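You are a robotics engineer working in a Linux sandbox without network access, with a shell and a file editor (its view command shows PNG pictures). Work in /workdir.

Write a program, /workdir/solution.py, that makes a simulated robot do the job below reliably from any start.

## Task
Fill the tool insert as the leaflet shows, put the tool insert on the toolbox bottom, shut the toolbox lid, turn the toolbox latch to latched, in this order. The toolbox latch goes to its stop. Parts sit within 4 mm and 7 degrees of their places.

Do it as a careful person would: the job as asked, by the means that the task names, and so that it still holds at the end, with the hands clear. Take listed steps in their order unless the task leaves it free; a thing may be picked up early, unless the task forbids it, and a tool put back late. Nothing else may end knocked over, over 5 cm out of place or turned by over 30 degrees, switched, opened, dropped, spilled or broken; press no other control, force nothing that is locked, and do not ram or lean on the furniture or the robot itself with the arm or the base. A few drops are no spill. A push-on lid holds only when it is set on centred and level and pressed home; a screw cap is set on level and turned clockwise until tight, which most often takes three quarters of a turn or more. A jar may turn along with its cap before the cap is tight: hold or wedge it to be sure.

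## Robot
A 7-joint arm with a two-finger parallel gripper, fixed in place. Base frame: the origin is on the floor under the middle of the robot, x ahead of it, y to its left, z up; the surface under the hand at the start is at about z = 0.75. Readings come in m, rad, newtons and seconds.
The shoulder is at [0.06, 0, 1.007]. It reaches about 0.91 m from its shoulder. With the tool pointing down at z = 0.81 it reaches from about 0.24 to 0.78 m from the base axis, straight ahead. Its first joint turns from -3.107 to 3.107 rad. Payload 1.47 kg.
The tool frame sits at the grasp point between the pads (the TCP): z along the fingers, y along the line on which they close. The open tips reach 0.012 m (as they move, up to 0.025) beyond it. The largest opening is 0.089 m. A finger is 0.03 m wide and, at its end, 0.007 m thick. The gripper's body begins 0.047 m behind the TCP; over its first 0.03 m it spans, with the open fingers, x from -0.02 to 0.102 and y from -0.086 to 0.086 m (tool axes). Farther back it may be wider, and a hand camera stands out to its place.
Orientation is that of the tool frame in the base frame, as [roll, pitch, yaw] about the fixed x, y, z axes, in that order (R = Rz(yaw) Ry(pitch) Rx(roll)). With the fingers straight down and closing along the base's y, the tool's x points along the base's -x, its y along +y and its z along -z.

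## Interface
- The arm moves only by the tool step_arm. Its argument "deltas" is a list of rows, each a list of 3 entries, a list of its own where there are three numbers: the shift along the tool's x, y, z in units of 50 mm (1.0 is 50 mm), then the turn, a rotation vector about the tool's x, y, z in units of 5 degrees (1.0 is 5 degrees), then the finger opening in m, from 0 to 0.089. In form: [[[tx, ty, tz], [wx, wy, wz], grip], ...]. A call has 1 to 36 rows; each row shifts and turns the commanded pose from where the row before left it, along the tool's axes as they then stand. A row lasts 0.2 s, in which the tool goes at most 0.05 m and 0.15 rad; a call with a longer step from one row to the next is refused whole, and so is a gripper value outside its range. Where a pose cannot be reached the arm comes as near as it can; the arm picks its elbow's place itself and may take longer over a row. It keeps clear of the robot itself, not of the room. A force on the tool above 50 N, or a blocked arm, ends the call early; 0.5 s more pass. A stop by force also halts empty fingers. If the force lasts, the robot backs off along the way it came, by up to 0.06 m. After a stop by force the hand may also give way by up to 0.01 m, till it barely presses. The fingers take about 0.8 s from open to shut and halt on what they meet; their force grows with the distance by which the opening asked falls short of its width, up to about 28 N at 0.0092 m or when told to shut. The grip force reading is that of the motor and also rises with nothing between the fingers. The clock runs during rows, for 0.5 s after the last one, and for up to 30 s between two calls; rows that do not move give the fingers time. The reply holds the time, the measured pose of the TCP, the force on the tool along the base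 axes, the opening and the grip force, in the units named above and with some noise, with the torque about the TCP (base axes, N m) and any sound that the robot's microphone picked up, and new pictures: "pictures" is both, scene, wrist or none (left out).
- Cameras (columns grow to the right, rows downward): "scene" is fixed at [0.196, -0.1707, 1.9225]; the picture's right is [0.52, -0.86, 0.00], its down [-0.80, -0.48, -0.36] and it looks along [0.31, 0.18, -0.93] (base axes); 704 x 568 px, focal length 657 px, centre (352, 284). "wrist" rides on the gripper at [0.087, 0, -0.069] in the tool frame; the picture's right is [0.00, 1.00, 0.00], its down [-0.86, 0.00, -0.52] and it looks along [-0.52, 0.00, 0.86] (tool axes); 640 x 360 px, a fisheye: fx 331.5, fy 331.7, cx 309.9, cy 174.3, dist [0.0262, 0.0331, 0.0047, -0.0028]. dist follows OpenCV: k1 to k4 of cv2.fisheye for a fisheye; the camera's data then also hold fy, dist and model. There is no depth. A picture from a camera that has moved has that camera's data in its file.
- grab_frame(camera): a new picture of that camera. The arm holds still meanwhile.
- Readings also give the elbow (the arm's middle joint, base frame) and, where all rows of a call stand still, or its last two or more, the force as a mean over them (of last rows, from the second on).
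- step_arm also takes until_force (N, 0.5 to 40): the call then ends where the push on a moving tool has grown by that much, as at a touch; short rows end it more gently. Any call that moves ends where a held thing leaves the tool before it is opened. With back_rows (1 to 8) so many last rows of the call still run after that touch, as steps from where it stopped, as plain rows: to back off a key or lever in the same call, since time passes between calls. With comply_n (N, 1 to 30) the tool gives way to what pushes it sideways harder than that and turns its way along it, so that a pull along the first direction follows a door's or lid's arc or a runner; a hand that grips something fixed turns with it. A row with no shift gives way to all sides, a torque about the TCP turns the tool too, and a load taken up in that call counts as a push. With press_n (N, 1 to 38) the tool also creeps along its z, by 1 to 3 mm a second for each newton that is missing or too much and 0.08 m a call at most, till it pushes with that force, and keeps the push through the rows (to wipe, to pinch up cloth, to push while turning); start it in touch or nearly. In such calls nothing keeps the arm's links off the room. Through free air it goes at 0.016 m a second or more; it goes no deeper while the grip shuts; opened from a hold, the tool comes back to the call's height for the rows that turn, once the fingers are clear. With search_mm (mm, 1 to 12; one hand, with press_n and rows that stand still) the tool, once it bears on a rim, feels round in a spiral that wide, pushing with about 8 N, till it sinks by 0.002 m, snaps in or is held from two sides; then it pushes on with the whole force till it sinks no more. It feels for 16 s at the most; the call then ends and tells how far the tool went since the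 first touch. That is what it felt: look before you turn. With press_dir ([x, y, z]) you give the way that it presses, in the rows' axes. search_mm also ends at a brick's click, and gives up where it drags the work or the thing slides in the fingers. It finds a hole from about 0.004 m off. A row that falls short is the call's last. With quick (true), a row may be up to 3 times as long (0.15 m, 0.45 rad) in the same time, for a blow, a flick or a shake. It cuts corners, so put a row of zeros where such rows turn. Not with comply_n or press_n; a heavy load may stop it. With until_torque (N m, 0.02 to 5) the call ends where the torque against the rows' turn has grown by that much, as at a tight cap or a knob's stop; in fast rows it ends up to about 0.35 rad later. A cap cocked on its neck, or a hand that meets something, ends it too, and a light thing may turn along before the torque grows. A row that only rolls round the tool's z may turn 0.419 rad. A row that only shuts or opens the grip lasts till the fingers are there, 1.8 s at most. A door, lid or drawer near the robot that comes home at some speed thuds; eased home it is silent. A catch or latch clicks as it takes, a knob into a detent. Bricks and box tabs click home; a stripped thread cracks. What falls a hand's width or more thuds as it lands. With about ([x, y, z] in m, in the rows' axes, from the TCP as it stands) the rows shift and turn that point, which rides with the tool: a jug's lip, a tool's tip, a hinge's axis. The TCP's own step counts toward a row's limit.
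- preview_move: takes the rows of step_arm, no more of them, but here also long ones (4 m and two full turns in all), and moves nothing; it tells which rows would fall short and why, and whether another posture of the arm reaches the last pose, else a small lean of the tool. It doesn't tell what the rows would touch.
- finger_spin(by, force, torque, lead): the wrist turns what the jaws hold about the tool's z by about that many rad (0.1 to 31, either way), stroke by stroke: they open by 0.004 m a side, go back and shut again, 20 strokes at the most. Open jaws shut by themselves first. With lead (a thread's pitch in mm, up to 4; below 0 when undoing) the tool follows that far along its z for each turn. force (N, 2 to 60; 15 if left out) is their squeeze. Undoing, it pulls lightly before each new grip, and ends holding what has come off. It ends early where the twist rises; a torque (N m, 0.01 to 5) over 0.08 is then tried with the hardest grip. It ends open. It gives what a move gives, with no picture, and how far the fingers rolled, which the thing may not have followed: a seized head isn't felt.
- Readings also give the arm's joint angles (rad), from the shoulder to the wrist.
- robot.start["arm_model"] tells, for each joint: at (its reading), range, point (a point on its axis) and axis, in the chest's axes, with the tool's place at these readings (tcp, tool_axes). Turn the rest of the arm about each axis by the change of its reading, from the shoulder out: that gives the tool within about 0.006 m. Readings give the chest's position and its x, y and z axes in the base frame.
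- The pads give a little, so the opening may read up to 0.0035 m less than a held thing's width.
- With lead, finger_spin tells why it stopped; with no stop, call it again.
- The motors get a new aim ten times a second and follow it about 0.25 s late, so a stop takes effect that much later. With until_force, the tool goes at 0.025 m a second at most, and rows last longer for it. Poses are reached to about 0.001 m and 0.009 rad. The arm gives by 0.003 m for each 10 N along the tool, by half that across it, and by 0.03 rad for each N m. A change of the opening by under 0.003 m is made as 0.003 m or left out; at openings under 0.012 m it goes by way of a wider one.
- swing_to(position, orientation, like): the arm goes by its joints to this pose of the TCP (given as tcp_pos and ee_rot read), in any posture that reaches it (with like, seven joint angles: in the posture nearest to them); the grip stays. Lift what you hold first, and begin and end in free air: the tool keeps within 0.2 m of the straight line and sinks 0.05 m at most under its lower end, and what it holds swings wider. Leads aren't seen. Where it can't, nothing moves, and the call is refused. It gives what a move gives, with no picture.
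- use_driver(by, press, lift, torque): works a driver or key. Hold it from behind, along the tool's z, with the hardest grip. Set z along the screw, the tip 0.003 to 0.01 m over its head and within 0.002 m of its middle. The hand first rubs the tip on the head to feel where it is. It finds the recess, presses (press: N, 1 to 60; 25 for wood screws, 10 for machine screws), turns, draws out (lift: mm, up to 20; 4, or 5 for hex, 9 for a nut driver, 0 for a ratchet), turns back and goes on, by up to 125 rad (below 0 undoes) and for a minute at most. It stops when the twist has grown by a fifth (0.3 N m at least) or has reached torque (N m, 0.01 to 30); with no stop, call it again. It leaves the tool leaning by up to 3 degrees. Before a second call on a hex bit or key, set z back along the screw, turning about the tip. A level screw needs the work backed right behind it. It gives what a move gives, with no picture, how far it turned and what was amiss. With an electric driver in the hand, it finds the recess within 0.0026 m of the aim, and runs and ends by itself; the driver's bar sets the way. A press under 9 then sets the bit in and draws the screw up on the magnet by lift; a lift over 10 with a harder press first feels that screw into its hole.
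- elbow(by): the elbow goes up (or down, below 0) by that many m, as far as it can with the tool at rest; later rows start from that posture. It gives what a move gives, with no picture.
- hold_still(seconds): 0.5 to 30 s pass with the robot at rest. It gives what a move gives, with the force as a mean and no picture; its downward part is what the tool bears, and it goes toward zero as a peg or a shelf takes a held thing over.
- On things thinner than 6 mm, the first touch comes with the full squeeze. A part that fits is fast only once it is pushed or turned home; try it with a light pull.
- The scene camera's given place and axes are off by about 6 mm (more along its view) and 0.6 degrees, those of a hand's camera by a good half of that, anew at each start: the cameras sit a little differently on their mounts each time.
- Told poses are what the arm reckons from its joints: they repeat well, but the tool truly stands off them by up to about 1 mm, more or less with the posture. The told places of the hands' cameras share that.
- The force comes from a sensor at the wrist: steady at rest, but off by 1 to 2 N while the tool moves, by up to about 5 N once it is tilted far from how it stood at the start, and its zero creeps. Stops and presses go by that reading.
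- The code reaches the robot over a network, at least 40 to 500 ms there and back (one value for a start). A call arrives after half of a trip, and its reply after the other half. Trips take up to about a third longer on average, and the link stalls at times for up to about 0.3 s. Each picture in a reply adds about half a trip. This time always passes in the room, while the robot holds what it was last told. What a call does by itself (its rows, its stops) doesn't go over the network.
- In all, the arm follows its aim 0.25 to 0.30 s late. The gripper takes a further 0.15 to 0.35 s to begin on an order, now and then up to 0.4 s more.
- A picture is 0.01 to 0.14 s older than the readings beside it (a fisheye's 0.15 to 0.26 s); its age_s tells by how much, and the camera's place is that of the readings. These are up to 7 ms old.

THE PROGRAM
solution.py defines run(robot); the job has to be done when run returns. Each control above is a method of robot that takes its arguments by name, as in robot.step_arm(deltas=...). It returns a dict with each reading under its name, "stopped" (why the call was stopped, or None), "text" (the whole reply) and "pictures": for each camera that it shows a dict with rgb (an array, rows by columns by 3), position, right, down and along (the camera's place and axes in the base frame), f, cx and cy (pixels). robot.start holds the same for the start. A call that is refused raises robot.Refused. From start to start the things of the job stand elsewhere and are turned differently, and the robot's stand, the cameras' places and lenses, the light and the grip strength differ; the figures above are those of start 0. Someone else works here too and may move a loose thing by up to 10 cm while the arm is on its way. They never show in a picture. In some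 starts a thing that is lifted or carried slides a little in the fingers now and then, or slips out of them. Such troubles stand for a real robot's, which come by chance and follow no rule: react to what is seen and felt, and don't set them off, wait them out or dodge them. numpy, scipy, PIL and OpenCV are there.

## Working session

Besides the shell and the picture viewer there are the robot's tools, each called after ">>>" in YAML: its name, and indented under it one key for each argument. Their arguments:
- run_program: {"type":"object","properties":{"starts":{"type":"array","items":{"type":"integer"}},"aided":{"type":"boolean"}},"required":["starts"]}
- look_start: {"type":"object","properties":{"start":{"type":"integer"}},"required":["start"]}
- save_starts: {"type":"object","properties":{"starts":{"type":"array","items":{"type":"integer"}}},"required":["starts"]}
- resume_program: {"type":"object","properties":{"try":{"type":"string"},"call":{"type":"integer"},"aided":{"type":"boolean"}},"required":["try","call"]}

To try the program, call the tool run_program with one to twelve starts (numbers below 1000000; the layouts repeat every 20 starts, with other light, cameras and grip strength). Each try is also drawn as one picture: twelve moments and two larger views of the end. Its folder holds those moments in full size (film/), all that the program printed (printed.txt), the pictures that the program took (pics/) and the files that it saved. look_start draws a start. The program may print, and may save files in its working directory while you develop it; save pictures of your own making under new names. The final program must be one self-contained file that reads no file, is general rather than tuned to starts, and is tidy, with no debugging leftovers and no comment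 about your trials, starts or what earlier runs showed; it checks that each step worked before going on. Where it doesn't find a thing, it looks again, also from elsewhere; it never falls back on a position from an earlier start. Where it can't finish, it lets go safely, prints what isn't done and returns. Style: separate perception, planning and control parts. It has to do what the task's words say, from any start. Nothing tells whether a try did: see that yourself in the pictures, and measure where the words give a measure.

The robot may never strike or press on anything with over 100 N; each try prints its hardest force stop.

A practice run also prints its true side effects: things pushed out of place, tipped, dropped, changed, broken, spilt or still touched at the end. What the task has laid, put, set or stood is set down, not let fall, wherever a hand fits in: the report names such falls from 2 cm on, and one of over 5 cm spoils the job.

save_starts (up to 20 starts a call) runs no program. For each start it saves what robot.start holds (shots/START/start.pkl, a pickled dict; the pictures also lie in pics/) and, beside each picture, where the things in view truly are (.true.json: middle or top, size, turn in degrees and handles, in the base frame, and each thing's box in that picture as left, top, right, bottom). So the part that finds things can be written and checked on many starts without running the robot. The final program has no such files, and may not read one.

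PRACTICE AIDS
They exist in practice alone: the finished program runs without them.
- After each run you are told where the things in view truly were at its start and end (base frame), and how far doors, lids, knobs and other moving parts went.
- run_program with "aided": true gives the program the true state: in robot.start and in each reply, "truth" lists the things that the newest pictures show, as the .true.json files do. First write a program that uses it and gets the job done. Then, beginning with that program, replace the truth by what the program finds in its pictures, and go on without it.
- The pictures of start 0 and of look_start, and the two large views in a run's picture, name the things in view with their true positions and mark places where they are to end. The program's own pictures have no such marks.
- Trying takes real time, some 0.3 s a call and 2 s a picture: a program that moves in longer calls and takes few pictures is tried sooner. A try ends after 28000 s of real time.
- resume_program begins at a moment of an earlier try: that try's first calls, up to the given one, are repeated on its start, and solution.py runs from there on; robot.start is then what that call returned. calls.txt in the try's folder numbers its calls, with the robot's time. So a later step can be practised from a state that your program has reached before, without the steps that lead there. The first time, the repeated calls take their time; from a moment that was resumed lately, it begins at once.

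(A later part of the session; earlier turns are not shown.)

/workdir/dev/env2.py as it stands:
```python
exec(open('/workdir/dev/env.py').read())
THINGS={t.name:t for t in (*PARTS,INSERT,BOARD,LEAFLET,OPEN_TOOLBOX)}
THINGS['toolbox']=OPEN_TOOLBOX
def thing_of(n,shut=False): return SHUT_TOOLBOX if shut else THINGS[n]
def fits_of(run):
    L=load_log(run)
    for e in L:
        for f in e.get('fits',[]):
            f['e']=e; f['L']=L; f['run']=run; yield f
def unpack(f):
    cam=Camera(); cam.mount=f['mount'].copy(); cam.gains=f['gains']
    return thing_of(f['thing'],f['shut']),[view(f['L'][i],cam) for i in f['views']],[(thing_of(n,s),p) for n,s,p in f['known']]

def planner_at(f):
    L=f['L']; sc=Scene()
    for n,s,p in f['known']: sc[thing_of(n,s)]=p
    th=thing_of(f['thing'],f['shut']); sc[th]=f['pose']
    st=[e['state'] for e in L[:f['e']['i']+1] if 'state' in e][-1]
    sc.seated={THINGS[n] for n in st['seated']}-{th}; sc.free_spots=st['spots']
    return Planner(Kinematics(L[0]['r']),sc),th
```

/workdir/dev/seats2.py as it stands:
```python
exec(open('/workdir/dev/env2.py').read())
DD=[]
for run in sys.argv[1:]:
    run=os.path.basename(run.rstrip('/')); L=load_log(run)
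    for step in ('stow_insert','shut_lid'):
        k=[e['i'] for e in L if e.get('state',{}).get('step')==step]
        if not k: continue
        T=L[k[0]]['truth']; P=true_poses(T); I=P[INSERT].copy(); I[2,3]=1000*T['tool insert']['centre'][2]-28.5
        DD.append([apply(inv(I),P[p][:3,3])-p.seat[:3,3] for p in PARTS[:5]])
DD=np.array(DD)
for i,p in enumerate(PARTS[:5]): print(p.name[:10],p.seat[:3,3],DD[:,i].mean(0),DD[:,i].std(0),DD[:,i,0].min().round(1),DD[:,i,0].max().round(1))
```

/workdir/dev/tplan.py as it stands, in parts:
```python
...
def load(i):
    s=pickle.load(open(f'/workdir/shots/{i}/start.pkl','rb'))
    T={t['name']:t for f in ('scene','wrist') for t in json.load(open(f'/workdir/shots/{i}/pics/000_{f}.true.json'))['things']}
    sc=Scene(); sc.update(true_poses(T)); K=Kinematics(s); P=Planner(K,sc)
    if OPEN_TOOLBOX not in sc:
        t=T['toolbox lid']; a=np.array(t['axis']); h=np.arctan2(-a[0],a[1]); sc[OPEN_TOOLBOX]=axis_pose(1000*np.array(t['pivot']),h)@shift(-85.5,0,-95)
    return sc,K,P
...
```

>>> run_program:
  starts: [88,87,119,122,120,126,129,130,133,134,136,137]
  aided: true

```text
start 88: the program ran to its end; ended at 1015 s after 382 calls; force stops 0; side effects: none; picture: runs/026_start88/film.png
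truly, at the start (base frame, m): tool insert middle [0.507, 0.008, 0.782], turned 70.0 degrees; big cross-head screwdriver middle [0.482, -0.221, 0.76], turned -68.0 degrees; mains tester screwdriver middle [0.618, -0.229, 0.756], turned -28.0 degrees; slim flat screwdriver middle [0.523, -0.359, 0.755], turned 173.0 degrees; slim cross-head screwdriver middle [0.515, -0.453, 0.755], turned 25.0 degrees; red wrench socket middle [0.717, -0.012, 0.771], turned 11.0 degrees; yellow wrench socket middle [0.672, 0.014, 0.771], turned 174.0 degrees; green wrench socket middle [0.63, 0.054, 0.771], turned -55.0 degrees; white wrench socket middle [0.642, -0.041, 0.771], turned -90.0 degrees; purple wrench socket middle [0.698, 0.051, 0.771], turned -90.0 degrees; pink wrench socket middle [0.642, 0.005, 0.771], turned -90.0 degrees; toolbox bottom top [0.548, 0.338, 0.754], turned -68.0 degrees; toolbox lid middle [0.683, 0.393, 0.897], turned to 120.0 degrees (shut 0.0, open 120.0); toolbox latch middle [0.487, 0.312, 0.81], turned to 160.0 degrees (shut 0.0, open 160.0); right tray link middle [0.647, 0.237, 0.851], turned to 120.0 degrees (shut 0.0, open 120.0); toolbox tray middle [0.634, 0.377, 0.866], turned to 120.0 degrees (shut 0.0, open 120.0)
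truly, at the end (base frame, m): toolbox lid middle [0.567, 0.342, 0.871], turned to -0.0 degrees (shut 0.0, open 120.0); toolbox latch middle [0.492, 0.311, 0.846], turned to -0.0 degrees (shut 0.0, open 160.0); toolbox handle middle [0.594, 0.353, 0.88], turned to -0.0 degrees (shut 0.0, open 90.0); toolbox middle [0.564, 0.34, 0.797], turned -68.0 degrees; socket board middle [0.67, 0.005, 0.754], turned -90.0 degrees
truly, parts that move: toolbox lid turns from 0 (shut) to 120 (open) degrees: 120 at the start, -0 to 120 on the way, -0 at the end; toolbox latch turns from 0 (shut) to 160 (open) degrees: 160 at the start, -0 to 160 on the way, -0 at the end; right tray link turns from 0 (shut) to 120 (open) degrees: 120 at the start, 120 to 120 on the way, 120 at the end; toolbox tray turns from 0 (shut) to 120 (open) degrees: 120 at the start, -0 to 120 on the way, -0 at the end; tester flag label turns from 0 (shut) to 170 (open) degrees: 4 at the start, -2.5 to 4.1 on the way, -2.4 at the end; left tray link turns from 0 (shut) to 120 (open) degrees: 120 at the start, -0 to 120 on the way, -0 at the end; toolbox handle turns from 0 (shut) to 90 (open) degrees: -0 at the start, -0 to -0 on the way, -0 at the end
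Setback: the red socket slipped out of the fingers
Done.

start 87: the program ran to its end; ended at 1062 s after 387 calls; force stops 0; side effects: none; picture: runs/026_start87/film.png
truly, at the start (base frame, m): tool insert middle [0.596, -0.009, 0.782], turned -92.0 degrees; big cross-head screwdriver middle [0.515, -0.226, 0.76], turned -79.0 degrees; mains tester screwdriver middle [0.664, -0.268, 0.756], turned -40.0 degrees; slim flat screwdriver middle [0.535, -0.403, 0.755], turned 77.0 degrees; slim cross-head screwdriver middle [0.674, -0.452, 0.755], turned 71.0 degrees; red wrench socket middle [0.763, -0.005, 0.771], turned -124.0 degrees; yellow wrench socket middle [0.692, 0.051, 0.771], turned -90.0 degrees; green wrench socket middle [0.748, -0.041, 0.771], turned -90.0 degrees; white wrench socket middle [0.692, -0.041, 0.771], turned -90.0 degrees; purple wrench socket middle [0.748, 0.051, 0.771], turned -90.0 degrees; pink wrench socket middle [0.706, 0.021, 0.771], turned -3.0 degrees; toolbox bottom top [0.627, 0.292, 0.754], turned -107.0 degrees; toolbox lid middle [0.767, 0.251, 0.897], turned to 120.0 degrees (shut 0.0, open 120.0); toolbox latch middle [0.564, 0.311, 0.81], turned to 160.0 degrees (shut 0.0, open 160.0); right tray link middle [0.641, 0.153, 0.851], turned to 120.0 degrees (shut 0.0, open 120.0)
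truly, at the end (base frame, m): toolbox lid middle [0.642, 0.289, 0.871], turned to -0.0 degrees (shut 0.0, open 120.0); toolbox latch middle [0.564, 0.313, 0.846], turned to -0.0 degrees (shut 0.0, open 160.0); toolbox handle middle [0.67, 0.28, 0.88], turned to -0.0 degrees (shut 0.0, open 90.0); toolbox middle [0.639, 0.29, 0.797], turned -107.0 degrees
truly, parts that move: toolbox lid turns from 0 (shut) to 120 (open) degrees: 120 at the start, -0 to 120 on the way, -0 at the end; toolbox latch turns from 0 (shut) to 160 (open) degrees: 160 at the start, -0 to 160 on the way, -0 at the end; right tray link turns from 0 (shut) to 120 (open) degrees: 120 at the start, -0 to 120 on the way, -0 at the end; toolbox tray turns from 0 (shut) to 120 (open) degrees: 120 at the start, -0 to 120 on the way, -0 at the end; tester flag label turns from 0 (shut) to 170 (open) degrees: 4 at the start, -7.8 to 4.1 on the way, -7.3 at the end; left tray link turns from 0 (shut) to 120 (open) degrees: 120 at the start, -0 to 120 on the way, -0 at the end; toolbox handle turns from 0 (shut) to 90 (open) degrees: -0 at the start, -0 to -0 on the way, -0 at the end
Done.

start 119: the program ran to its end; ended at 1237 s after 478 calls; force stops 0; side effects: none; picture: runs/026_start119/film.png
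truly, at the start (base frame, m): tool insert middle [0.585, -0.029, 0.782], turned -90.0 degrees; big cross-head screwdriver middle [0.517, -0.246, 0.76], turned -58.0 degrees; mains tester screwdriver middle [0.672, -0.228, 0.756], turned -67.0 degrees; slim flat screwdriver middle [0.654, -0.358, 0.755], turned -22.0 degrees; slim cross-head screwdriver middle [0.577, -0.507, 0.755], turned 2.0 degrees; red wrench socket middle [0.671, -0.083, 0.771], turned 169.0 degrees; yellow wrench socket middle [0.692, 0.001, 0.771], turned -90.0 degrees; green wrench socket middle [0.748, -0.091, 0.771], turned -90.0 degrees; white wrench socket middle [0.707, -0.083, 0.771], turned 32.0 degrees; purple wrench socket middle [0.748, 0.001, 0.771], turned -90.0 degrees; pink wrench socket middle [0.651, -0.046, 0.759], turned 89.0 degrees; toolbox bottom top [0.623, 0.271, 0.754], turned -99.0 degrees; toolbox lid middle [0.767, 0.247, 0.897], turned to 120.0 degrees (shut 0.0, open 120.0); toolbox latch middle [0.558, 0.281, 0.81], turned to 160.0 degrees (shut 0.0, open 160.0)
truly, at the end (base frame, m): toolbox lid middle [0.637, 0.273, 0.871], turned to -0.0 degrees (shut 0.0, open 120.0); toolbox latch middle [0.557, 0.287, 0.846], turned to -0.0 degrees (shut 0.0, open 160.0); toolbox handle middle [0.666, 0.268, 0.88], turned to -0.0 degrees (shut 0.0, open 90.0); toolbox middle [0.634, 0.274, 0.797], turned -100.0 degrees
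truly, parts that move: toolbox lid turns from 0 (shut) to 120 (open) degrees: 120 at the start, -0 to 120 on the way, -0 at the end; toolbox latch turns from 0 (shut) to 160 (open) degrees: 160 at the start, -0 to 160 on the way, -0 at the end; toolbox tray turns from 0 (shut) to 120 (open) degrees: 120 at the start, -0 to 120 on the way, -0 at the end; right tray link turns from 0 (shut) to 120 (open) degrees: 120 at the start, 120 to 120 on the way, 120 at the end; tester flag label turns from 0 (shut) to 170 (open) degrees: 4 at the start, -5.5 to 4.1 on the way, -5 at the end; left tray link turns from 0 (shut) to 120 (open) degrees: 120 at the start, -0 to 120 on the way, -0 at the end; toolbox handle turns from 0 (shut) to 90 (open) degrees: -0 at the start, -0 to -0 on the way, -0 at the end
Setback: the purple socket slipped out of the fingers
Setback: the purple socket slipped out of the fingers
Done.

start 122: the program ran to its end; ended at 1184 s after 446 calls; force stops 0; side effects: none; picture: runs/026_start122/film.png
truly, at the start (base frame, m): tool insert middle [0.527, 0.045, 0.782], turned 90.0 degrees; big cross-head screwdriver middle [0.502, -0.182, 0.76], turned -93.0 degrees; mains tester screwdriver middle [0.574, -0.19, 0.756], turned -73.0 degrees; slim flat screwdriver middle [0.459, -0.279, 0.755], turned 94.0 degrees; slim cross-head screwdriver middle [0.585, -0.397, 0.755], turned 35.0 degrees; red wrench socket middle [0.698, 0.055, 0.771], turned -90.0 degrees; yellow wrench socket middle [0.656, 0.046, 0.771], turned -173.0 degrees; green wrench socket middle [0.719, 0.009, 0.771], turned 135.0 degrees; white wrench socket middle [0.623, 0.022, 0.771], turned -10.0 degrees; purple wrench socket middle [0.74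, 0.102, 0.758], turned 91.0 degrees; pink wrench socket middle [0.673, 0.085, 0.771], turned 21.0 degrees; toolbox bottom top [0.588, 0.385, 0.754], turned -100.0 degrees; toolbox lid middle [0.732, 0.359, 0.897], turned to 120.0 degrees (shut 0.0, open 120.0); toolbox latch middle [0.523, 0.396, 0.81], turned to 160.0 degrees (shut 0.0, open 160.0)
truly, at the end (base frame, m): toolbox lid middle [0.602, 0.379, 0.871], turned to -0.0 degrees (shut 0.0, open 120.0); toolbox latch middle [0.522, 0.393, 0.846], turned to -0.0 degrees (shut 0.0, open 160.0); toolbox handle middle [0.631, 0.374, 0.88], turned to -0.0 degrees (shut 0.0, open 90.0); toolbox middle [0.599, 0.379, 0.797], turned -100.0 degrees
truly, parts that move: toolbox lid turns from 0 (shut) to 120 (open) degrees: 120 at the start, -0 to 120 on the way, -0 at the end; toolbox latch turns from 0 (shut) to 160 (open) degrees: 160 at the start, -0 to 160 on the way, -0 at the end; right tray link turns from 0 (shut) to 120 (open) degrees: 120 at the start, -0 to 120 on the way, -0 at the end; toolbox tray turns from 0 (shut) to 120 (open) degrees: 120 at the start, -0 to 120 on the way, -0 at the end; tester flag label turns from 0 (shut) to 170 (open) degrees: 4 at the start, -3.6 to 4.1 on the way, -3.2 at the end; left tray link turns from 0 (shut) to 120 (open) degrees: 120 at the start, 120 to 120 on the way, 120 at the end; toolbox handle turns from 0 (shut) to 90 (open) degrees: -0 at the start, -0 to -0 on the way, -0 at the end
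Setback: the views of the tool insert don't agree
Done.

start 120: the program ran to its end; ended at 946 s after 354 calls; force stops 0; side effects: none; picture: runs/026_start120/film.png
truly, at the start (base frame, m): tool insert middle [0.482, 0.04, 0.782], turned -17.0 degrees; big cross-head screwdriver middle [0.495, -0.257, 0.76], turned -97.0 degrees; mains tester screwdriver middle [0.589, -0.204, 0.756], turned -58.0 degrees; slim flat screwdriver middle [0.622, -0.36, 0.755], turned -75.0 degrees; slim cross-head screwdriver middle [0.499, -0.47, 0.755], turned 47.0 degrees; red wrench socket middle [0.681, 0.008, 0.771], turned 12.0 degrees; yellow wrench socket middle [0.667, 0.046, 0.771], turned 28.0 degrees; green wrench socket middle [0.698, -0.041, 0.771], turned -90.0 degrees; white wrench socket middle [0.642, -0.041, 0.771], turned -90.0 degrees; purple wrench socket middle [0.718, 0.011, 0.771], turned 109.0 degrees; pink wrench socket middle [0.642, 0.005, 0.771], turned -90.0 degrees; toolbox bottom top [0.545, 0.333, 0.754], turned -106.0 degrees; toolbox lid middle [0.685, 0.293, 0.897], turned to 120.0 degrees (shut 0.0, open 120.0); toolbox latch middle [0.481, 0.35, 0.81], turned to 160.0 degrees (shut 0.0, open 160.0); right tray link middle [0.56, 0.193, 0.851], turned to 120.0 degrees (shut 0.0, open 120.0)
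truly, at the end (base frame, m): toolbox lid middle [0.556, 0.329, 0.871], turned to -0.0 degrees (shut 0.0, open 120.0); toolbox latch middle [0.478, 0.351, 0.846], turned to -0.0 degrees (shut 0.0, open 160.0); toolbox handle middle [0.584, 0.321, 0.88], turned to -0.0 degrees (shut 0.0, open 90.0); toolbox middle [0.553, 0.33, 0.797], turned -106.0 degrees
truly, parts that move: toolbox lid turns from 0 (shut) to 120 (open) degrees: 120 at the start, -0 to 120 on the way, -0 at the end; toolbox latch turns from 0 (shut) to 160 (open) degrees: 160 at the start, -0 to 160 on the way, -0 at the end; right tray link turns from 0 (shut) to 120 (open) degrees: 120 at the start, -0 to 120 on the way, -0 at the end; toolbox tray turns from 0 (shut) to 120 (open) degrees: 120 at the start, -0 to 120 on the way, -0 at the end; tester flag label turns from 0 (shut) to 170 (open) degrees: 4 at the start, -4.7 to 4.1 on the way, -4.3 at the end; left tray link turns from 0 (shut) to 120 (open) degrees: 120 at the start, 119.9 to 120 on the way, 119.9 at the end; toolbox handle turns from 0 (shut) to 90 (open) degrees: -0 at the start, -0 to -0 on the way, -0 at the end
Done.

start 126: the program ran to its end; ended at 1180 s after 459 calls; force stops 0; side effects: none; picture: runs/026_start126/film.png
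truly, at the start (base frame, m): tool insert middle [0.529, 0.008, 0.782], turned -83.0 degrees; big cross-head screwdriver middle [0.491, -0.21, 0.76], turned -78.0 degrees; mains tester screwdriver middle [0.619, -0.248, 0.756], turned -73.0 degrees; slim flat screwdriver middle [0.489, -0.421, 0.755], turned 45.0 degrees; slim cross-head screwdriver middle [0.631, -0.493, 0.755], turned 39.0 degrees; red wrench socket middle [0.698, 0.005, 0.771], turned -90.0 degrees; yellow wrench socket middle [0.642, 0.051, 0.771], turned -90.0 degrees; green wrench socket middle [0.698, -0.041, 0.771], turned -90.0 degrees; white wrench socket middle [0.631, -0.039, 0.771], turned -110.0 degrees; purple wrench socket middle [0.698, 0.051, 0.771], turned -90.0 degrees; pink wrench socket middle [0.642, 0.005, 0.771], turned -90.0 degrees; toolbox bottom top [0.566, 0.331, 0.754], turned -63.0 degrees; toolbox lid middle [0.696, 0.398, 0.897], turned to 120.0 degrees (shut 0.0, open 120.0); toolbox latch middle [0.507, 0.301, 0.81], turned to 160.0 degrees (shut 0.0, open 160.0)
truly, at the end (base frame, m): toolbox lid middle [0.578, 0.341, 0.871], turned to -0.0 degrees (shut 0.0, open 120.0); toolbox latch middle [0.506, 0.304, 0.846], turned to -0.0 degrees (shut 0.0, open 160.0); toolbox handle middle [0.604, 0.354, 0.88], turned to -0.0 degrees (shut 0.0, open 90.0); toolbox middle [0.575, 0.339, 0.797], turned -63.0 degrees
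truly, parts that move: toolbox lid turns from 0 (shut) to 120 (open) degrees: 120 at the start, -0 to 120 on the way, -0 at the end; toolbox latch turns from 0 (shut) to 160 (open) degrees: 160 at the start, -0 to 160 on the way, -0 at the end; toolbox tray turns from 0 (shut) to 120 (open) degrees: 120 at the start, -0 to 120 on the way, -0 at the end; right tray link turns from 0 (shut) to 120 (open) degrees: 120 at the start, -0 to 120 on the way, -0 at the end; tester flag label turns from 0 (shut) to 170 (open) degrees: 4 at the start, -157.4 to 4 on the way, -156.3 at the end; left tray link turns from 0 (shut) to 120 (open) degrees: 120 at the start, -0 to 120 on the way, -0 at the end; toolbox handle turns from 0 (shut) to 90 (open) degrees: -0 at the start, -0 to -0 on the way, -0 at the end
Setback: the slim cross-head screwdriver slipped out of the fingers
Setback: the slim cross-head screwdriver slipped out of the fingers
Setback: the slim cross-head screwdriver slipped out of the fingers
Setback: the slim cross-head screwdriver slipped out of the fingers
Setback: the white socket isn't where it was
Done.

start 129: the program ran to its end; ended at 987 s after 376 calls; force stops 0; side effects: none; picture: runs/026_start129/film.png
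truly, at the start (base frame, m): tool insert middle [0.578, -0.099, 0.782], turned -83.0 degrees; big cross-head screwdriver middle [0.538, -0.32, 0.76], turned -72.0 degrees; mains tester screwdriver middle [0.627, -0.327, 0.756], turned -76.0 degrees; slim flat screwdriver middle [0.587, -0.49, 0.755], turned 89.0 degrees; slim cross-head screwdriver middle [0.538, -0.539, 0.755], turned 71.0 degrees; red wrench socket middle [0.749, -0.086, 0.771], turned -116.0 degrees; yellow wrench socket middle [0.692, -0.049, 0.771], turned -90.0 degrees; green wrench socket middle [0.748, -0.141, 0.771], turned -90.0 degrees; white wrench socket middle [0.692, -0.141, 0.771], turned -90.0 degrees; purple wrench socket middle [0.748, -0.049, 0.771], turned -90.0 degrees; pink wrench socket middle [0.692, -0.095, 0.771], turned -90.0 degrees; toolbox bottom top [0.633, 0.23, 0.754], turned -118.0 degrees; toolbox lid middle [0.761, 0.16, 0.897], turned to 120.0 degrees (shut 0.0, open 120.0); toolbox latch middle [0.574, 0.261, 0.81], turned to 160.0 degrees (shut 0.0, open 160.0); right tray link middle [0.617, 0.09, 0.851], turned to 120.0 degrees (shut 0.0, open 120.0)
truly, at the end (base frame, m): toolbox lid middle [0.641, 0.223, 0.871], turned to -0.0 degrees (shut 0.0, open 120.0); toolbox latch middle [0.57, 0.261, 0.846], turned to -0.0 degrees (shut 0.0, open 160.0); toolbox handle middle [0.667, 0.209, 0.88], turned to -0.0 degrees (shut 0.0, open 90.0); toolbox middle [0.639, 0.224, 0.797], turned -119.0 degrees
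truly, parts that move: toolbox lid turns from 0 (shut) to 120 (open) degrees: 120 at the start, -0 to 120 on the way, -0 at the end; toolbox latch turns from 0 (shut) to 160 (open) degrees: 160 at the start, -0 to 160 on the way, -0 at the end; right tray link turns from 0 (shut) to 120 (open) degrees: 120 at the start, -0 to 120 on the way, -0 at the end; toolbox tray turns from 0 (shut) to 120 (open) degrees: 120 at the start, -0 to 120 on the way, -0 at the end; tester flag label turns from 0 (shut) to 170 (open) degrees: 4 at the start, -8.7 to 4.1 on the way, -8.3 at the end; toolbox handle turns from 0 (shut) to 90 (open) degrees: 0.1 at the start, -0 to 0.1 on the way, -0 at the end; left tray link turns from 0 (shut) to 120 (open) degrees: 120 at the start, 120 to 120 on the way, 120 at the end
Done.

start 130: the program ran to its end; ended at 985 s after 360 calls; force stops 0; side effects: none; picture: runs/026_start130/film.png
truly, at the start (base frame, m): tool insert middle [0.577, -0.005, 0.782], turned -100.0 degrees; big cross-head screwdriver middle [0.501, -0.235, 0.76], turned -103.0 degrees; mains tester screwdriver middle [0.659, -0.266, 0.756], turned -40.0 degrees; slim flat screwdriver middle [0.633, -0.424, 0.755], turned 92.0 degrees; slim cross-head screwdriver middle [0.573, -0.522, 0.755], turned 13.0 degrees; red wrench socket middle [0.732, -0.055, 0.771], turned -55.0 degrees; yellow wrench socket middle [0.672, -0.008, 0.771], turned -118.0 degrees; green wrench socket middle [0.719, -0.015, 0.771], turned 6.0 degrees; white wrench socket middle [0.766, -0.056, 0.771], turned 16.0 degrees; purple wrench socket middle [0.748, 0.001, 0.771], turned -90.0 degrees; pink wrench socket middle [0.692, -0.045, 0.771], turned -90.0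 degrees; toolbox bottom top [0.63, 0.291, 0.754], turned -99.0 degrees; toolbox lid middle [0.775, 0.269, 0.897], turned to 120.0 degrees (shut 0.0, open 120.0); toolbox latch middle [0.565, 0.301, 0.81], turned to 160.0 degrees (shut 0.0, open 160.0); right tray link middle [0.663, 0.154, 0.851], turned to 120.0 degrees (shut 0.0, open 120.0)
truly, at the end (base frame, m): toolbox lid middle [0.643, 0.29, 0.871], turned to -0.0 degrees (shut 0.0, open 120.0); toolbox latch middle [0.563, 0.302, 0.846], turned to -0.0 degrees (shut 0.0, open 160.0); toolbox handle middle [0.672, 0.286, 0.88], turned to -0.0 degrees (shut 0.0, open 90.0); toolbox middle [0.64, 0.29, 0.797], turned -98.0 degrees
truly, parts that move: toolbox lid turns from 0 (shut) to 120 (open) degrees: 120 at the start, -0 to 120 on the way, -0 at the end; toolbox latch turns from 0 (shut) to 160 (open) degrees: 160 at the start, -0 to 160 on the way, -0 at the end; right tray link turns from 0 (shut) to 120 (open) degrees: 120 at the start, 120 to 120 on the way, 120 at the end; toolbox tray turns from 0 (shut) to 120 (open) degrees: 120 at the start, -0 to 120 on the way, -0 at the end; tester flag label turns from 0 (shut) to 170 (open) degrees: 4 at the start, -174.1 to 4 on the way, -155.9 at the end; left tray link turns from 0 (shut) to 120 (open) degrees: 120 at the start, -0 to 120 on the way, -0 at the end; toolbox handle turns from 0 (shut) to 90 (open) degrees: -0 at the start, -0 to -0 on the way, -0 at the end
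Done.

start 133: the program ran to its end; ended at 1384 s after 494 calls; force stops 0; side effects: none; picture: runs/026_start133/film.png
truly, at the start (base frame, m): tool insert middle [0.538, 0.008, 0.782], turned -83.0 degrees; big cross-head screwdriver middle [0.496, -0.227, 0.76], turned -80.0 degrees; mains tester screwdriver middle [0.599, -0.238, 0.756], turned -50.0 degrees; slim flat screwdriver middle [0.503, -0.404, 0.755], turned 63.0 degrees; slim cross-head screwdriver middle [0.634, -0.46, 0.755], turned 69.0 degrees; red wrench socket middle [0.698, 0.005, 0.771], turned -90.0 degrees; yellow wrench socket middle [0.642, 0.051, 0.771], turned -90.0 degrees; green wrench socket middle [0.698, -0.041, 0.771], turned -90.0 degrees; white wrench socket middle [0.642, -0.041, 0.771], turned -90.0 degrees; purple wrench socket middle [0.671, 0.047, 0.771], turned 91.0 degrees; pink wrench socket middle [0.668, 0.015, 0.771], turned -7.0 degrees; toolbox bottom top [0.563, 0.324, 0.754], turned -94.0 degrees; toolbox lid middle [0.709, 0.313, 0.897], turned to 120.0 degrees (shut 0.0, open 120.0); toolbox latch middle [0.498, 0.329, 0.81], turned to 160.0 degrees (shut 0.0, open 160.0); right tray link middle [0.606, 0.191, 0.851], turned to 120.0 degrees (shut 0.0, open 120.0)
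truly, at the end (base frame, m): toolbox lid middle [0.576, 0.321, 0.871], turned to -0.0 degrees (shut 0.0, open 120.0); toolbox latch middle [0.494, 0.328, 0.846], turned to -0.0 degrees (shut 0.0, open 160.0); toolbox handle middle [0.604, 0.319, 0.88], turned to -0.0 degrees (shut 0.0, open 90.0); toolbox middle [0.572, 0.322, 0.797], turned -95.0 degrees
truly, parts that move: toolbox lid turns from 0 (shut) to 120 (open) degrees: 120 at the start, -0 to 120 on the way, -0 at the end; toolbox latch turns from 0 (shut) to 160 (open) degrees: 160 at the start, -0 to 160 on the way, -0 at the end; right tray link turns from 0 (shut) to 120 (open) degrees: 120 at the start, -0 to 120 on the way, -0 at the end; toolbox tray turns from 0 (shut) to 120 (open) degrees: 120 at the start, -0 to 120 on the way, -0 at the end; tester flag label turns from 0 (shut) to 170 (open) degrees: 4 at the start, -5.3 to 4.1 on the way, -4.6 at the end; left tray link turns from 0 (shut) to 120 (open) degrees: 120 at the start, 120 to 120 on the way, 120 at the end; toolbox handle turns from 0 (shut) to 90 (open) degrees: -0 at the start, -0 to -0 on the way, -0 at the end
Setback: the hand was stopped on its way
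Setback: the purple socket slipped out of the fingers
Setback: the purple socket slipped out of the fingers
Setback: the white socket slipped out of the fingers
Done.

start 134: the program ran to its end; ended at 1155 s after 376 calls; force stops 0; side effects: none; picture: runs/026_start134/film.png
truly, at the start (base frame, m): tool insert middle [0.584, 0.093, 0.782], turned -87.0 degrees; big cross-head screwdriver middle [0.532, -0.142, 0.76], turned -73.0 degrees; mains tester screwdriver middle [0.656, -0.136, 0.756], turned -55.0 degrees; slim flat screwdriver middle [0.621, -0.27, 0.755], turned -157.0 degrees; slim cross-head screwdriver middle [0.542, -0.349, 0.755], turned 12.0 degrees; red wrench socket middle [0.729, 0.118, 0.771], turned -15.0 degrees; yellow wrench socket middle [0.699, 0.154, 0.771], turned -93.0 degrees; green wrench socket middle [0.751, 0.059, 0.771], turned -93.0 degrees; white wrench socket middle [0.695, 0.062, 0.771], turned -93.0 degrees; purple wrench socket middle [0.755, 0.151, 0.771], turned -93.0 degrees; pink wrench socket middle [0.697, 0.108, 0.771], turned -93.0 degrees; toolbox bottom top [0.639, 0.391, 0.754], turned -97.0 degrees; toolbox lid middle [0.784, 0.373, 0.897], turned to 120.0 degrees (shut 0.0, open 120.0); toolbox latch middle [0.574, 0.399, 0.81], turned to 160.0 degrees (shut 0.0, open 160.0); right tray link middle [0.676, 0.255, 0.851], turned to 120.0 degrees (shut 0.0, open 120.0)
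truly, at the end (base frame, m): toolbox lid middle [0.654, 0.393, 0.871], turned to -0.0 degrees (shut 0.0, open 120.0); toolbox latch middle [0.573, 0.405, 0.846], turned to -0.0 degrees (shut 0.0, open 160.0); toolbox handle middle [0.682, 0.389, 0.88], turned to -0.0 degrees (shut 0.0, open 90.0); toolbox middle [0.651, 0.394, 0.797], turned -98.0 degrees
truly, parts that move: toolbox lid turns from 0 (shut) to 120 (open) degrees: 120 at the start, -0 to 120 on the way, -0 at the end; toolbox latch turns from 0 (shut) to 160 (open) degrees: 160 at the start, -0 to 160 on the way, -0 at the end; right tray link turns from 0 (shut) to 120 (open) degrees: 120 at the start, -0 to 120 on the way, -0 at the end; toolbox tray turns from 0 (shut) to 120 (open) degrees: 120 at the start, -0 to 120 on the way, -0 at the end; tester flag label turns from 0 (shut) to 170 (open) degrees: 4 at the start, -5.7 to 4.1 on the way, -5.5 at the end; left tray link turns from 0 (shut) to 120 (open) degrees: 120 at the start, 120 to 120 on the way, 120 at the end; toolbox handle turns from 0 (shut) to 90 (open) degrees: -0 at the start, -0 to -0 on the way, -0 at the end
Done.

start 136: the program ran to its end; ended at 998 s after 369 calls; force stops 0; side effects: none; picture: runs/026_start136/film.png
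truly, at the start (base frame, m): tool insert middle [0.574, 0.039, 0.782], turned -84.0 degrees; big cross-head screwdriver middle [0.512, -0.211, 0.76], turned -69.0 degrees; mains tester screwdriver middle [0.627, -0.189, 0.756], turned -42.0 degrees; slim flat screwdriver middle [0.545, -0.351, 0.755], turned 167.0 degrees; slim cross-head screwdriver middle [0.599, -0.453, 0.755], turned 62.0 degrees; red wrench socket middle [0.748, 0.005, 0.771], turned -90.0 degrees; yellow wrench socket middle [0.692, 0.051, 0.771], turned -90.0 degrees; green wrench socket middle [0.748, -0.041, 0.771], turned -90.0 degrees; white wrench socket middle [0.692, -0.041, 0.771], turned -90.0 degrees; purple wrench socket middle [0.767, 0.047, 0.771], turned -90.0 degrees; pink wrench socket middle [0.692, 0.005, 0.771], turned -90.0 degrees; toolbox bottom top [0.617, 0.344, 0.754], turned -86.0 degrees; toolbox lid middle [0.763, 0.354, 0.897], turned to 120.0 degrees (shut 0.0, open 120.0); toolbox latch middle [0.551, 0.34, 0.81], turned to 160.0 degrees (shut 0.0, open 160.0)
truly, at the end (base frame, m): toolbox lid middle [0.628, 0.343, 0.871], turned to -0.0 degrees (shut 0.0, open 120.0); toolbox latch middle [0.547, 0.337, 0.846], turned to -0.0 degrees (shut 0.0, open 160.0); toolbox handle middle [0.657, 0.345, 0.88], turned to -0.0 degrees (shut 0.0, open 90.0); toolbox middle [0.625, 0.343, 0.797], turned -86.0 degrees
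truly, parts that move: toolbox lid turns from 0 (shut) to 120 (open) degrees: 120 at the start, -0 to 120 on the way, -0 at the end; toolbox latch turns from 0 (shut) to 160 (open) degrees: 160 at the start, -0 to 160 on the way, -0 at the end; right tray link turns from 0 (shut) to 120 (open) degrees: 120 at the start, -0 to 120 on the way, -0 at the end; toolbox tray turns from 0 (shut) to 120 (open) degrees: 120 at the start, -0 to 120 on the way, -0 at the end; tester flag label turns from 0 (shut) to 170 (open) degrees: 4 at the start, -3.5 to 4.1 on the way, -3.1 at the end; left tray link turns from 0 (shut) to 120 (open) degrees: 120 at the start, -0 to 120 on the way, -0 at the end; toolbox handle turns from 0 (shut) to 90 (open) degrees: -0 at the start, -0 to -0 on the way, -0 at the end
Done.

start 137: the program ran to its end; ended at 1029 s after 356 calls; force stops 0; side effects: none; picture: runs/026_start137/film.png
truly, at the start (base frame, m): tool insert middle [0.525, 0.043, 0.782], turned -94.0 degrees; big cross-head screwdriver middle [0.459, -0.193, 0.76], turned -66.0 degrees; mains tester screwdriver middle [0.635, -0.177, 0.756], turned -23.0 degrees; slim flat screwdriver middle [0.552, -0.325, 0.755], turned 70.0 degrees; slim cross-head screwdriver middle [0.587, -0.454, 0.755], turned 39.0 degrees; red wrench socket middle [0.698, 0.005, 0.771], turned -90.0 degrees; yellow wrench socket middle [0.621, 0.047, 0.771], turned 62.0 degrees; green wrench socket middle [0.698, -0.041, 0.771], turned -90.0 degrees; white wrench socket middle [0.642, -0.041, 0.771], turned -90.0 degrees; purple wrench socket middle [0.698, 0.051, 0.771], turned -90.0 degrees; pink wrench socket middle [0.645, 0.015, 0.771], turned -173.0 degrees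; toolbox bottom top [0.59, 0.335, 0.754], turned -69.0 degrees; toolbox lid middle [0.726, 0.388, 0.897], turned to 120.0 degrees (shut 0.0, open 120.0); toolbox latch middle [0.529, 0.311, 0.81], turned to 160.0 degrees (shut 0.0, open 160.0); left tray link middle [0.592, 0.476, 0.851], turned to 120.0 degrees (shut 0.0, open 120.0); toolbox tray middle [0.676, 0.373, 0.866], turned to 120.0 degrees (shut 0.0, open 120.0)
truly, at the end (base frame, m): toolbox lid middle [0.602, 0.346, 0.871], turned to -0.0 degrees (shut 0.0, open 120.0); toolbox latch middle [0.525, 0.318, 0.846], turned to -0.0 degrees (shut 0.0, open 160.0); toolbox handle middle [0.629, 0.356, 0.88], turned to -0.0 degrees (shut 0.0, open 90.0); toolbox middle [0.599, 0.345, 0.797], turned -70.0 degrees; socket board middle [0.67, 0.005, 0.754], turned -90.0 degrees
truly, parts that move: toolbox lid turns from 0 (shut) to 120 (open) degrees: 120 at the start, -0 to 120 on the way, -0 at the end; toolbox latch turns from 0 (shut) to 160 (open) degrees: 160 at the start, -0 to 160 on the way, -0 at the end; left tray link turns from 0 (shut) to 120 (open) degrees: 120 at the start, -0 to 120 on the way, -0 at the end; toolbox tray turns from 0 (shut) to 120 (open) degrees: 120 at the start, -0 to 120 on the way, -0 at the end; right tray link turns from 0 (shut) to 120 (open) degrees: 120 at the start, -0 to 120 on the way, -0 at the end; tester flag label turns from 0 (shut) to 170 (open) degrees: 4 at the start, -2.5 to 4.1 on the way, -2.5 at the end; toolbox handle turns from 0 (shut) to 90 (open) degrees: -0 at the start, -0 to -0 on the way, -0 at the end
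Done.
```

```bash
cd /workdir; python dev/seats.py runs/026_*; python dev/seats2.py runs/026_* 2>&1 | tail -14; for r in runs/026_*; do echo "$r $(grep -c 'FAIL' $r/p.txt) fails; fill=$(grep -c '== fill_insert' $r/p.txt) latch=$(grep -c '== turn_latch' $r/p.txt) lid=$(grep -c '== shut_lid' $r/p.txt) stow=$(grep -c '== stow_insert' $r/p.txt) seat=$(grep -c '== seat' $r/p.txt)"; done; cat dev/seats.py
```

```text
start119 2.1 1.9 1.6 1.4 0.8 0.8 1.1 0.8 0.8 0.8 ang 0 | 2.0 1.3 1.1 1.2 0.8 1.1 1.2 0.8 0.9 1.0 ang 0 | [ 2.1 -0.7  6.5]
start120 1.7 0.9 0.8 1.4 1.0 0.8 0.8 0.9 0.7 1.0 ang 0 | 1.6 1.2 0.8 1.4 0.6 1.1 1.0 1.7 0.8 1.5 ang 0 | [1.9 0.6 6.5]
start122 2.6 1.3 0.7 1.0 0.9 1.0 0.8 0.8 0.7 0.7 ang 0 | 2.0 1.3 1.1 1.1 0.8 1.1 1.2 0.8 0.4 1.0 ang 0 | [2.  0.3 6.5]
start126 1.8 0.9 1.0 1.0 1.1 1.1 0.8 1.0 0.9 1.2 ang 0 | 1.8 1.5 0.9 0.8 0.8 0.9 0.4 0.9 0.6 0.8 ang 0 | [2.7 0.9 6.5]
start129 2.2 1.9 1.3 0.6 1.0 1.6 0.8 1.6 1.4 1.2 ang 0 | 2.1 1.3 1.0 0.9 0.5 0.6 0.6 0.4 0.6 0.6 ang 0 | [2.2 0.1 6.5]
start130 2.3 1.0 1.0 1.1 0.8 0.7 1.1 1.1 0.8 0.9 ang 0 | 1.7 1.6 1.3 1.4 0.7 0.6 0.7 0.3 0.6 1.0 ang 0 | [1.8 1.3 6.5]
start133 3.0 2.2 1.0 2.5 1.0 0.7 0.9 0.9 1.0 0.8 ang 0 | 3.4 2.0 0.5 2.3 1.0 1.1 1.5 1.6 1.7 2.0 ang 0 | [3.  0.2 6.5]
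start134 2.1 1.1 1.6 1.5 1.2 1.4 0.9 1.4 1.1 1.8 ang 0 | 2.8 1.9 0.7 0.5 0.4 0.8 1.0 0.6 1.1 1.2 ang 0 | [4.  0.5 6.5]
start136 3.4 1.8 1.3 0.9 1.1 1.2 1.3 1.4 1.5 0.8 ang 0 | 2.5 1.1 1.0 0.7 0.5 0.4 0.4 0.5 0.3 0.4 ang 0 | [ 2.  -0.1  6.5]
start137 1.7 0.8 1.3 1.2 0.7 0.7 1.2 0.8 0.8 1.1 ang 0 | 2.1 0.7 0.6 1.0 0.6 0.5 0.5 0.6 0.6 0.7 ang 0 | [ 3.2 -0.1  6.5]
start87 2.2 2.5 1.0 1.9 0.8 0.8 0.7 0.8 0.8 0.8 ang 0 | 2.0 2.5 0.7 2.1 1.4 0.8 0.4 1.5 1.0 1.7 ang 0 | [ 1.2 -0.7  6.5]
start88 1.8 0.8 0.9 0.7 1.1 1.4 0.9 1.2 1.5 0.9 ang 0 | 1.8 0.7 0.6 0.6 0.8 1.0 0.6 0.8 1.2 1.1 ang 0 | [ 1.9 -0.7  6.5]
big cross- [-30.9 -33.3  15. ] [1.12 0.42 1.5 ] [0.97 0.65 0.  ] -1.0 2.9
slim flat  [-42.75  19.    15.  ] [ 0.47 -0.38 -0.5 ] [1.1  0.71 0.  ] -1.4 2.4
slim cross [-19.4  40.5  15. ] [-0.58 -0.14 -0.5 ] [0.51 0.45 0.  ] -1.5 0.6
mains test [-19.75  -2.8   15.  ] [ 0.15 -0.07  0.5 ] [1.08 0.58 0.  ] -1.4 2.4
green sock [ 69.3 -33.   13.2] [-0.25 -0.   -0.2 ] [0.4  0.51 0.5 ] -0.9 0.4
runs/026_start119 3 fails; fill=2 latch=1 lid=1 stow=1 seat=15
runs/026_start120 2 fails; fill=2 latch=1 lid=1 stow=1 seat=10
runs/026_start122 8 fails; fill=2 latch=1 lid=1 stow=1 seat=13
runs/026_start126 4 fails; fill=2 latch=1 lid=1 stow=1 seat=15
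runs/026_start129 1 fails; fill=2 latch=1 lid=1 stow=1 seat=10
runs/026_start130 4 fails; fill=2 latch=1 lid=1 stow=1 seat=10
runs/026_start133 5 fails; fill=2 latch=1 lid=1 stow=1 seat=16
runs/026_start134 6 fails; fill=2 latch=1 lid=1 stow=1 seat=10
runs/026_start136 2 fails; fill=2 latch=1 lid=1 stow=1 seat=10
runs/026_start137 0 fails; fill=2 latch=1 lid=1 stow=1 seat=10
runs/026_start87 1 fails; fill=2 latch=1 lid=1 stow=1 seat=10
runs/026_start88 4 fails; fill=2 latch=1 lid=1 stow=1 seat=11
exec(open('/workdir/dev/env2.py').read())
for run in sys.argv[1:]:
    run=os.path.basename(run.rstrip('/')); L=load_log(run); o=[]
    for step in ('stow_insert','shut_lid'):
        k=[e['i'] for e in L if e.get('state',{}).get('step')==step]
        if not k: continue
        T=L[k[0]]['truth']; P=true_poses(T); I=P[INSERT].copy(); I[2,3]=1000*T['tool insert']['foot_top_z'][0]+3.5
        D=np.array([apply(inv(I),P[p][:3,3])-p.seat[:3,3] for p in PARTS])
        A=[T[NAMES[p]]['tilt'] if p.is_socket else abs(wrap(heading_of(P[p])-heading_of(I@p.seat)))/DEG for p in PARTS]
        o.append(' '.join('%.1f'%norm(d) for d in D)+' ang %d'%max(A))
        if step=='shut_lid': o.append(str(err(I,P[OPEN_TOOLBOX])[:3].round(1)))
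    print(run[4:],' | '.join(o))
```

```bash
cd /workdir; cat dev/seats2.py; cat dev/truthlib.py | head -40
```

```text
exec(open('/workdir/dev/env2.py').read())
DD=[]
for run in sys.argv[1:]:
    run=os.path.basename(run.rstrip('/')); L=load_log(run)
    for step in ('stow_insert','shut_lid'):
        k=[e['i'] for e in L if e.get('state',{}).get('step')==step]
        if not k: continue
        T=L[k[0]]['truth']; P=true_poses(T); I=P[INSERT].copy(); I[2,3]=1000*T['tool insert']['centre'][2]-28.5
        DD.append([apply(inv(I),P[p][:3,3])-p.seat[:3,3] for p in PARTS[:5]])
DD=np.array(DD)
for i,p in enumerate(PARTS[:5]): print(p.name[:10],p.seat[:3,3],DD[:,i].mean(0),DD[:,i].std(0),DD[:,i,0].min().round(1),DD[:,i,0].max().round(1))
NAMES={p:(p.name.replace(' socket',' wrench socket') if p.is_socket else p.name.replace('mains tester','mains tester screwdriver')) for p in PARTS}
def true_part(p,t):
    c=1000*np.array(t['centre'])
    if p.is_socket:
        if t['tilt']<30: return axis_pose(c,0,np.pi/2)
        return axis_pose(c,(t['yaw']+90)*DEG,0)
    return axis_pose(c,t['yaw']*DEG,-t['tilt']*DEG)
def true_poses(T):
    D={}
    if 'tool insert' in T:
        t=T['tool insert']; D[INSERT]=axis_pose((1000*t['centre'][0],1000*t['centre'][1],753.5),t['yaw']*DEG)
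    if 'toolbox bottom' in T:
        t=T['toolbox bottom']; D[OPEN_TOOLBOX]=axis_pose((1000*t['top'][0],1000*t['top'][1],750),(t['yaw']+90)*DEG)
    for p,n in NAMES.items():
        if n in T: D[p]=true_part(p,T[n])
    return D
```

```bash
cd /workdir && ls start0/pics shots | head -30; python - <<'E'
import json,glob
for f in sorted(glob.glob('/workdir/shots/*/pics/*.true.json'))[:2]:
    d=json.load(open(f)); d=d if isinstance(d,list) else d.get('things',d)
    print(f); 
    for t in d[:4]: print('  ',t)
    print([t['name'] for t in d])
E
```

```text
shots:
0
1
10
11
12
13
14
15
16
17
18
19
2
3
4
5
6
7
8
9

start0/pics:
000_scene.json
000_scene.png
000_wrist.json
000_wrist.png
/workdir/shots/0/pics/000_scene.true.json
   {'name': 'tool insert', 'centre': [0.482, 0.04, 0.782], 'size': [0.228, 0.101, 0.064], 'yaw': -17.0, 'tilt': 0, 'foot_top_z': [0.75, 0.814], 'handles': [[0.533, 0.025, 0.805]], 'box': [271, 278, 400, 396]}
   {'name': 'big cross-head screwdriver', 'centre': [0.495, -0.257, 0.76], 'size': [0.159, 0.028, 0.024], 'yaw': -97.0, 'tilt': 3, 'foot_top_z': [0.744, 0.776], 'box': [445, 379, 522, 440]}
   {'name': 'mains tester screwdriver', 'centre': [0.589, -0.204, 0.756], 'size': [0.137, 0.015, 0.013], 'yaw': -58.0, 'tilt': 2, 'foot_top_z': [0.746, 0.765], 'box': [444, 348, 518, 356]}
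   {'name': 'slim flat screwdriver', 'centre': [0.622, -0.36, 0.755], 'size': [0.135, 0.012, 0.01], 'yaw': -75.0, 'tilt': 0, 'foot_top_z': [0.75, 0.76], 'box': [530, 368, 605, 392]}
['tool insert', 'big cross-head screwdriver', 'mains tester screwdriver', 'slim flat screwdriver', 'slim cross-head screwdriver', 'red wrench socket', 'yellow wrench socket', 'green wrench socket', 'white wrench socket', 'purple wrench socket', 'pink wrench socket', 'toolbox bottom', 'toolbox lid', 'toolbox latch', 'right tray link', 'toolbox tray']
/workdir/shots/0/pics/000_wrist.true.json
   {'name': 'tool insert', 'centre': [0.482, 0.04, 0.782], 'size': [0.228, 0.101, 0.064], 'yaw': -17.0, 'tilt': 0, 'foot_top_z': [0.75, 0.814], 'handles': [[0.533, 0.025, 0.805]], 'box': [222, 59, 319, 205]}
   {'name': 'big cross-head screwdriver', 'centre': [0.495, -0.257, 0.76], 'size': [0.159, 0.028, 0.024], 'yaw': -97.0, 'tilt': 3, 'foot_top_z': [0.744, 0.776], 'box': [62, 146, 139, 166]}
   {'name': 'mains tester screwdriver', 'centre': [0.589, -0.204, 0.756], 'size': [0.137, 0.015, 0.013], 'yaw': -58.0, 'tilt': 2, 'foot_top_z': [0.746, 0.765], 'box': [117, 178, 163, 213]}
   {'name': 'slim flat screwdriver', 'centre': [0.622, -0.36, 0.755], 'size': [0.135, 0.012, 0.01], 'yaw': -75.0, 'tilt': 0, 'foot_top_z': [0.75, 0.76], 'box': [57, 199, 102, 219]}
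['tool insert', 'big cross-head screwdriver', 'mains tester screwdriver', 'slim flat screwdriver', 'slim cross-head screwdriver', 'red wrench socket', 'yellow wrench socket', 'green wrench socket', 'white wrench socket', 'purple wrench socket', 'pink wrench socket', 'toolbox bottom', 'toolbox lid', 'toolbox latch', 'right tray link', 'toolbox tray']
```

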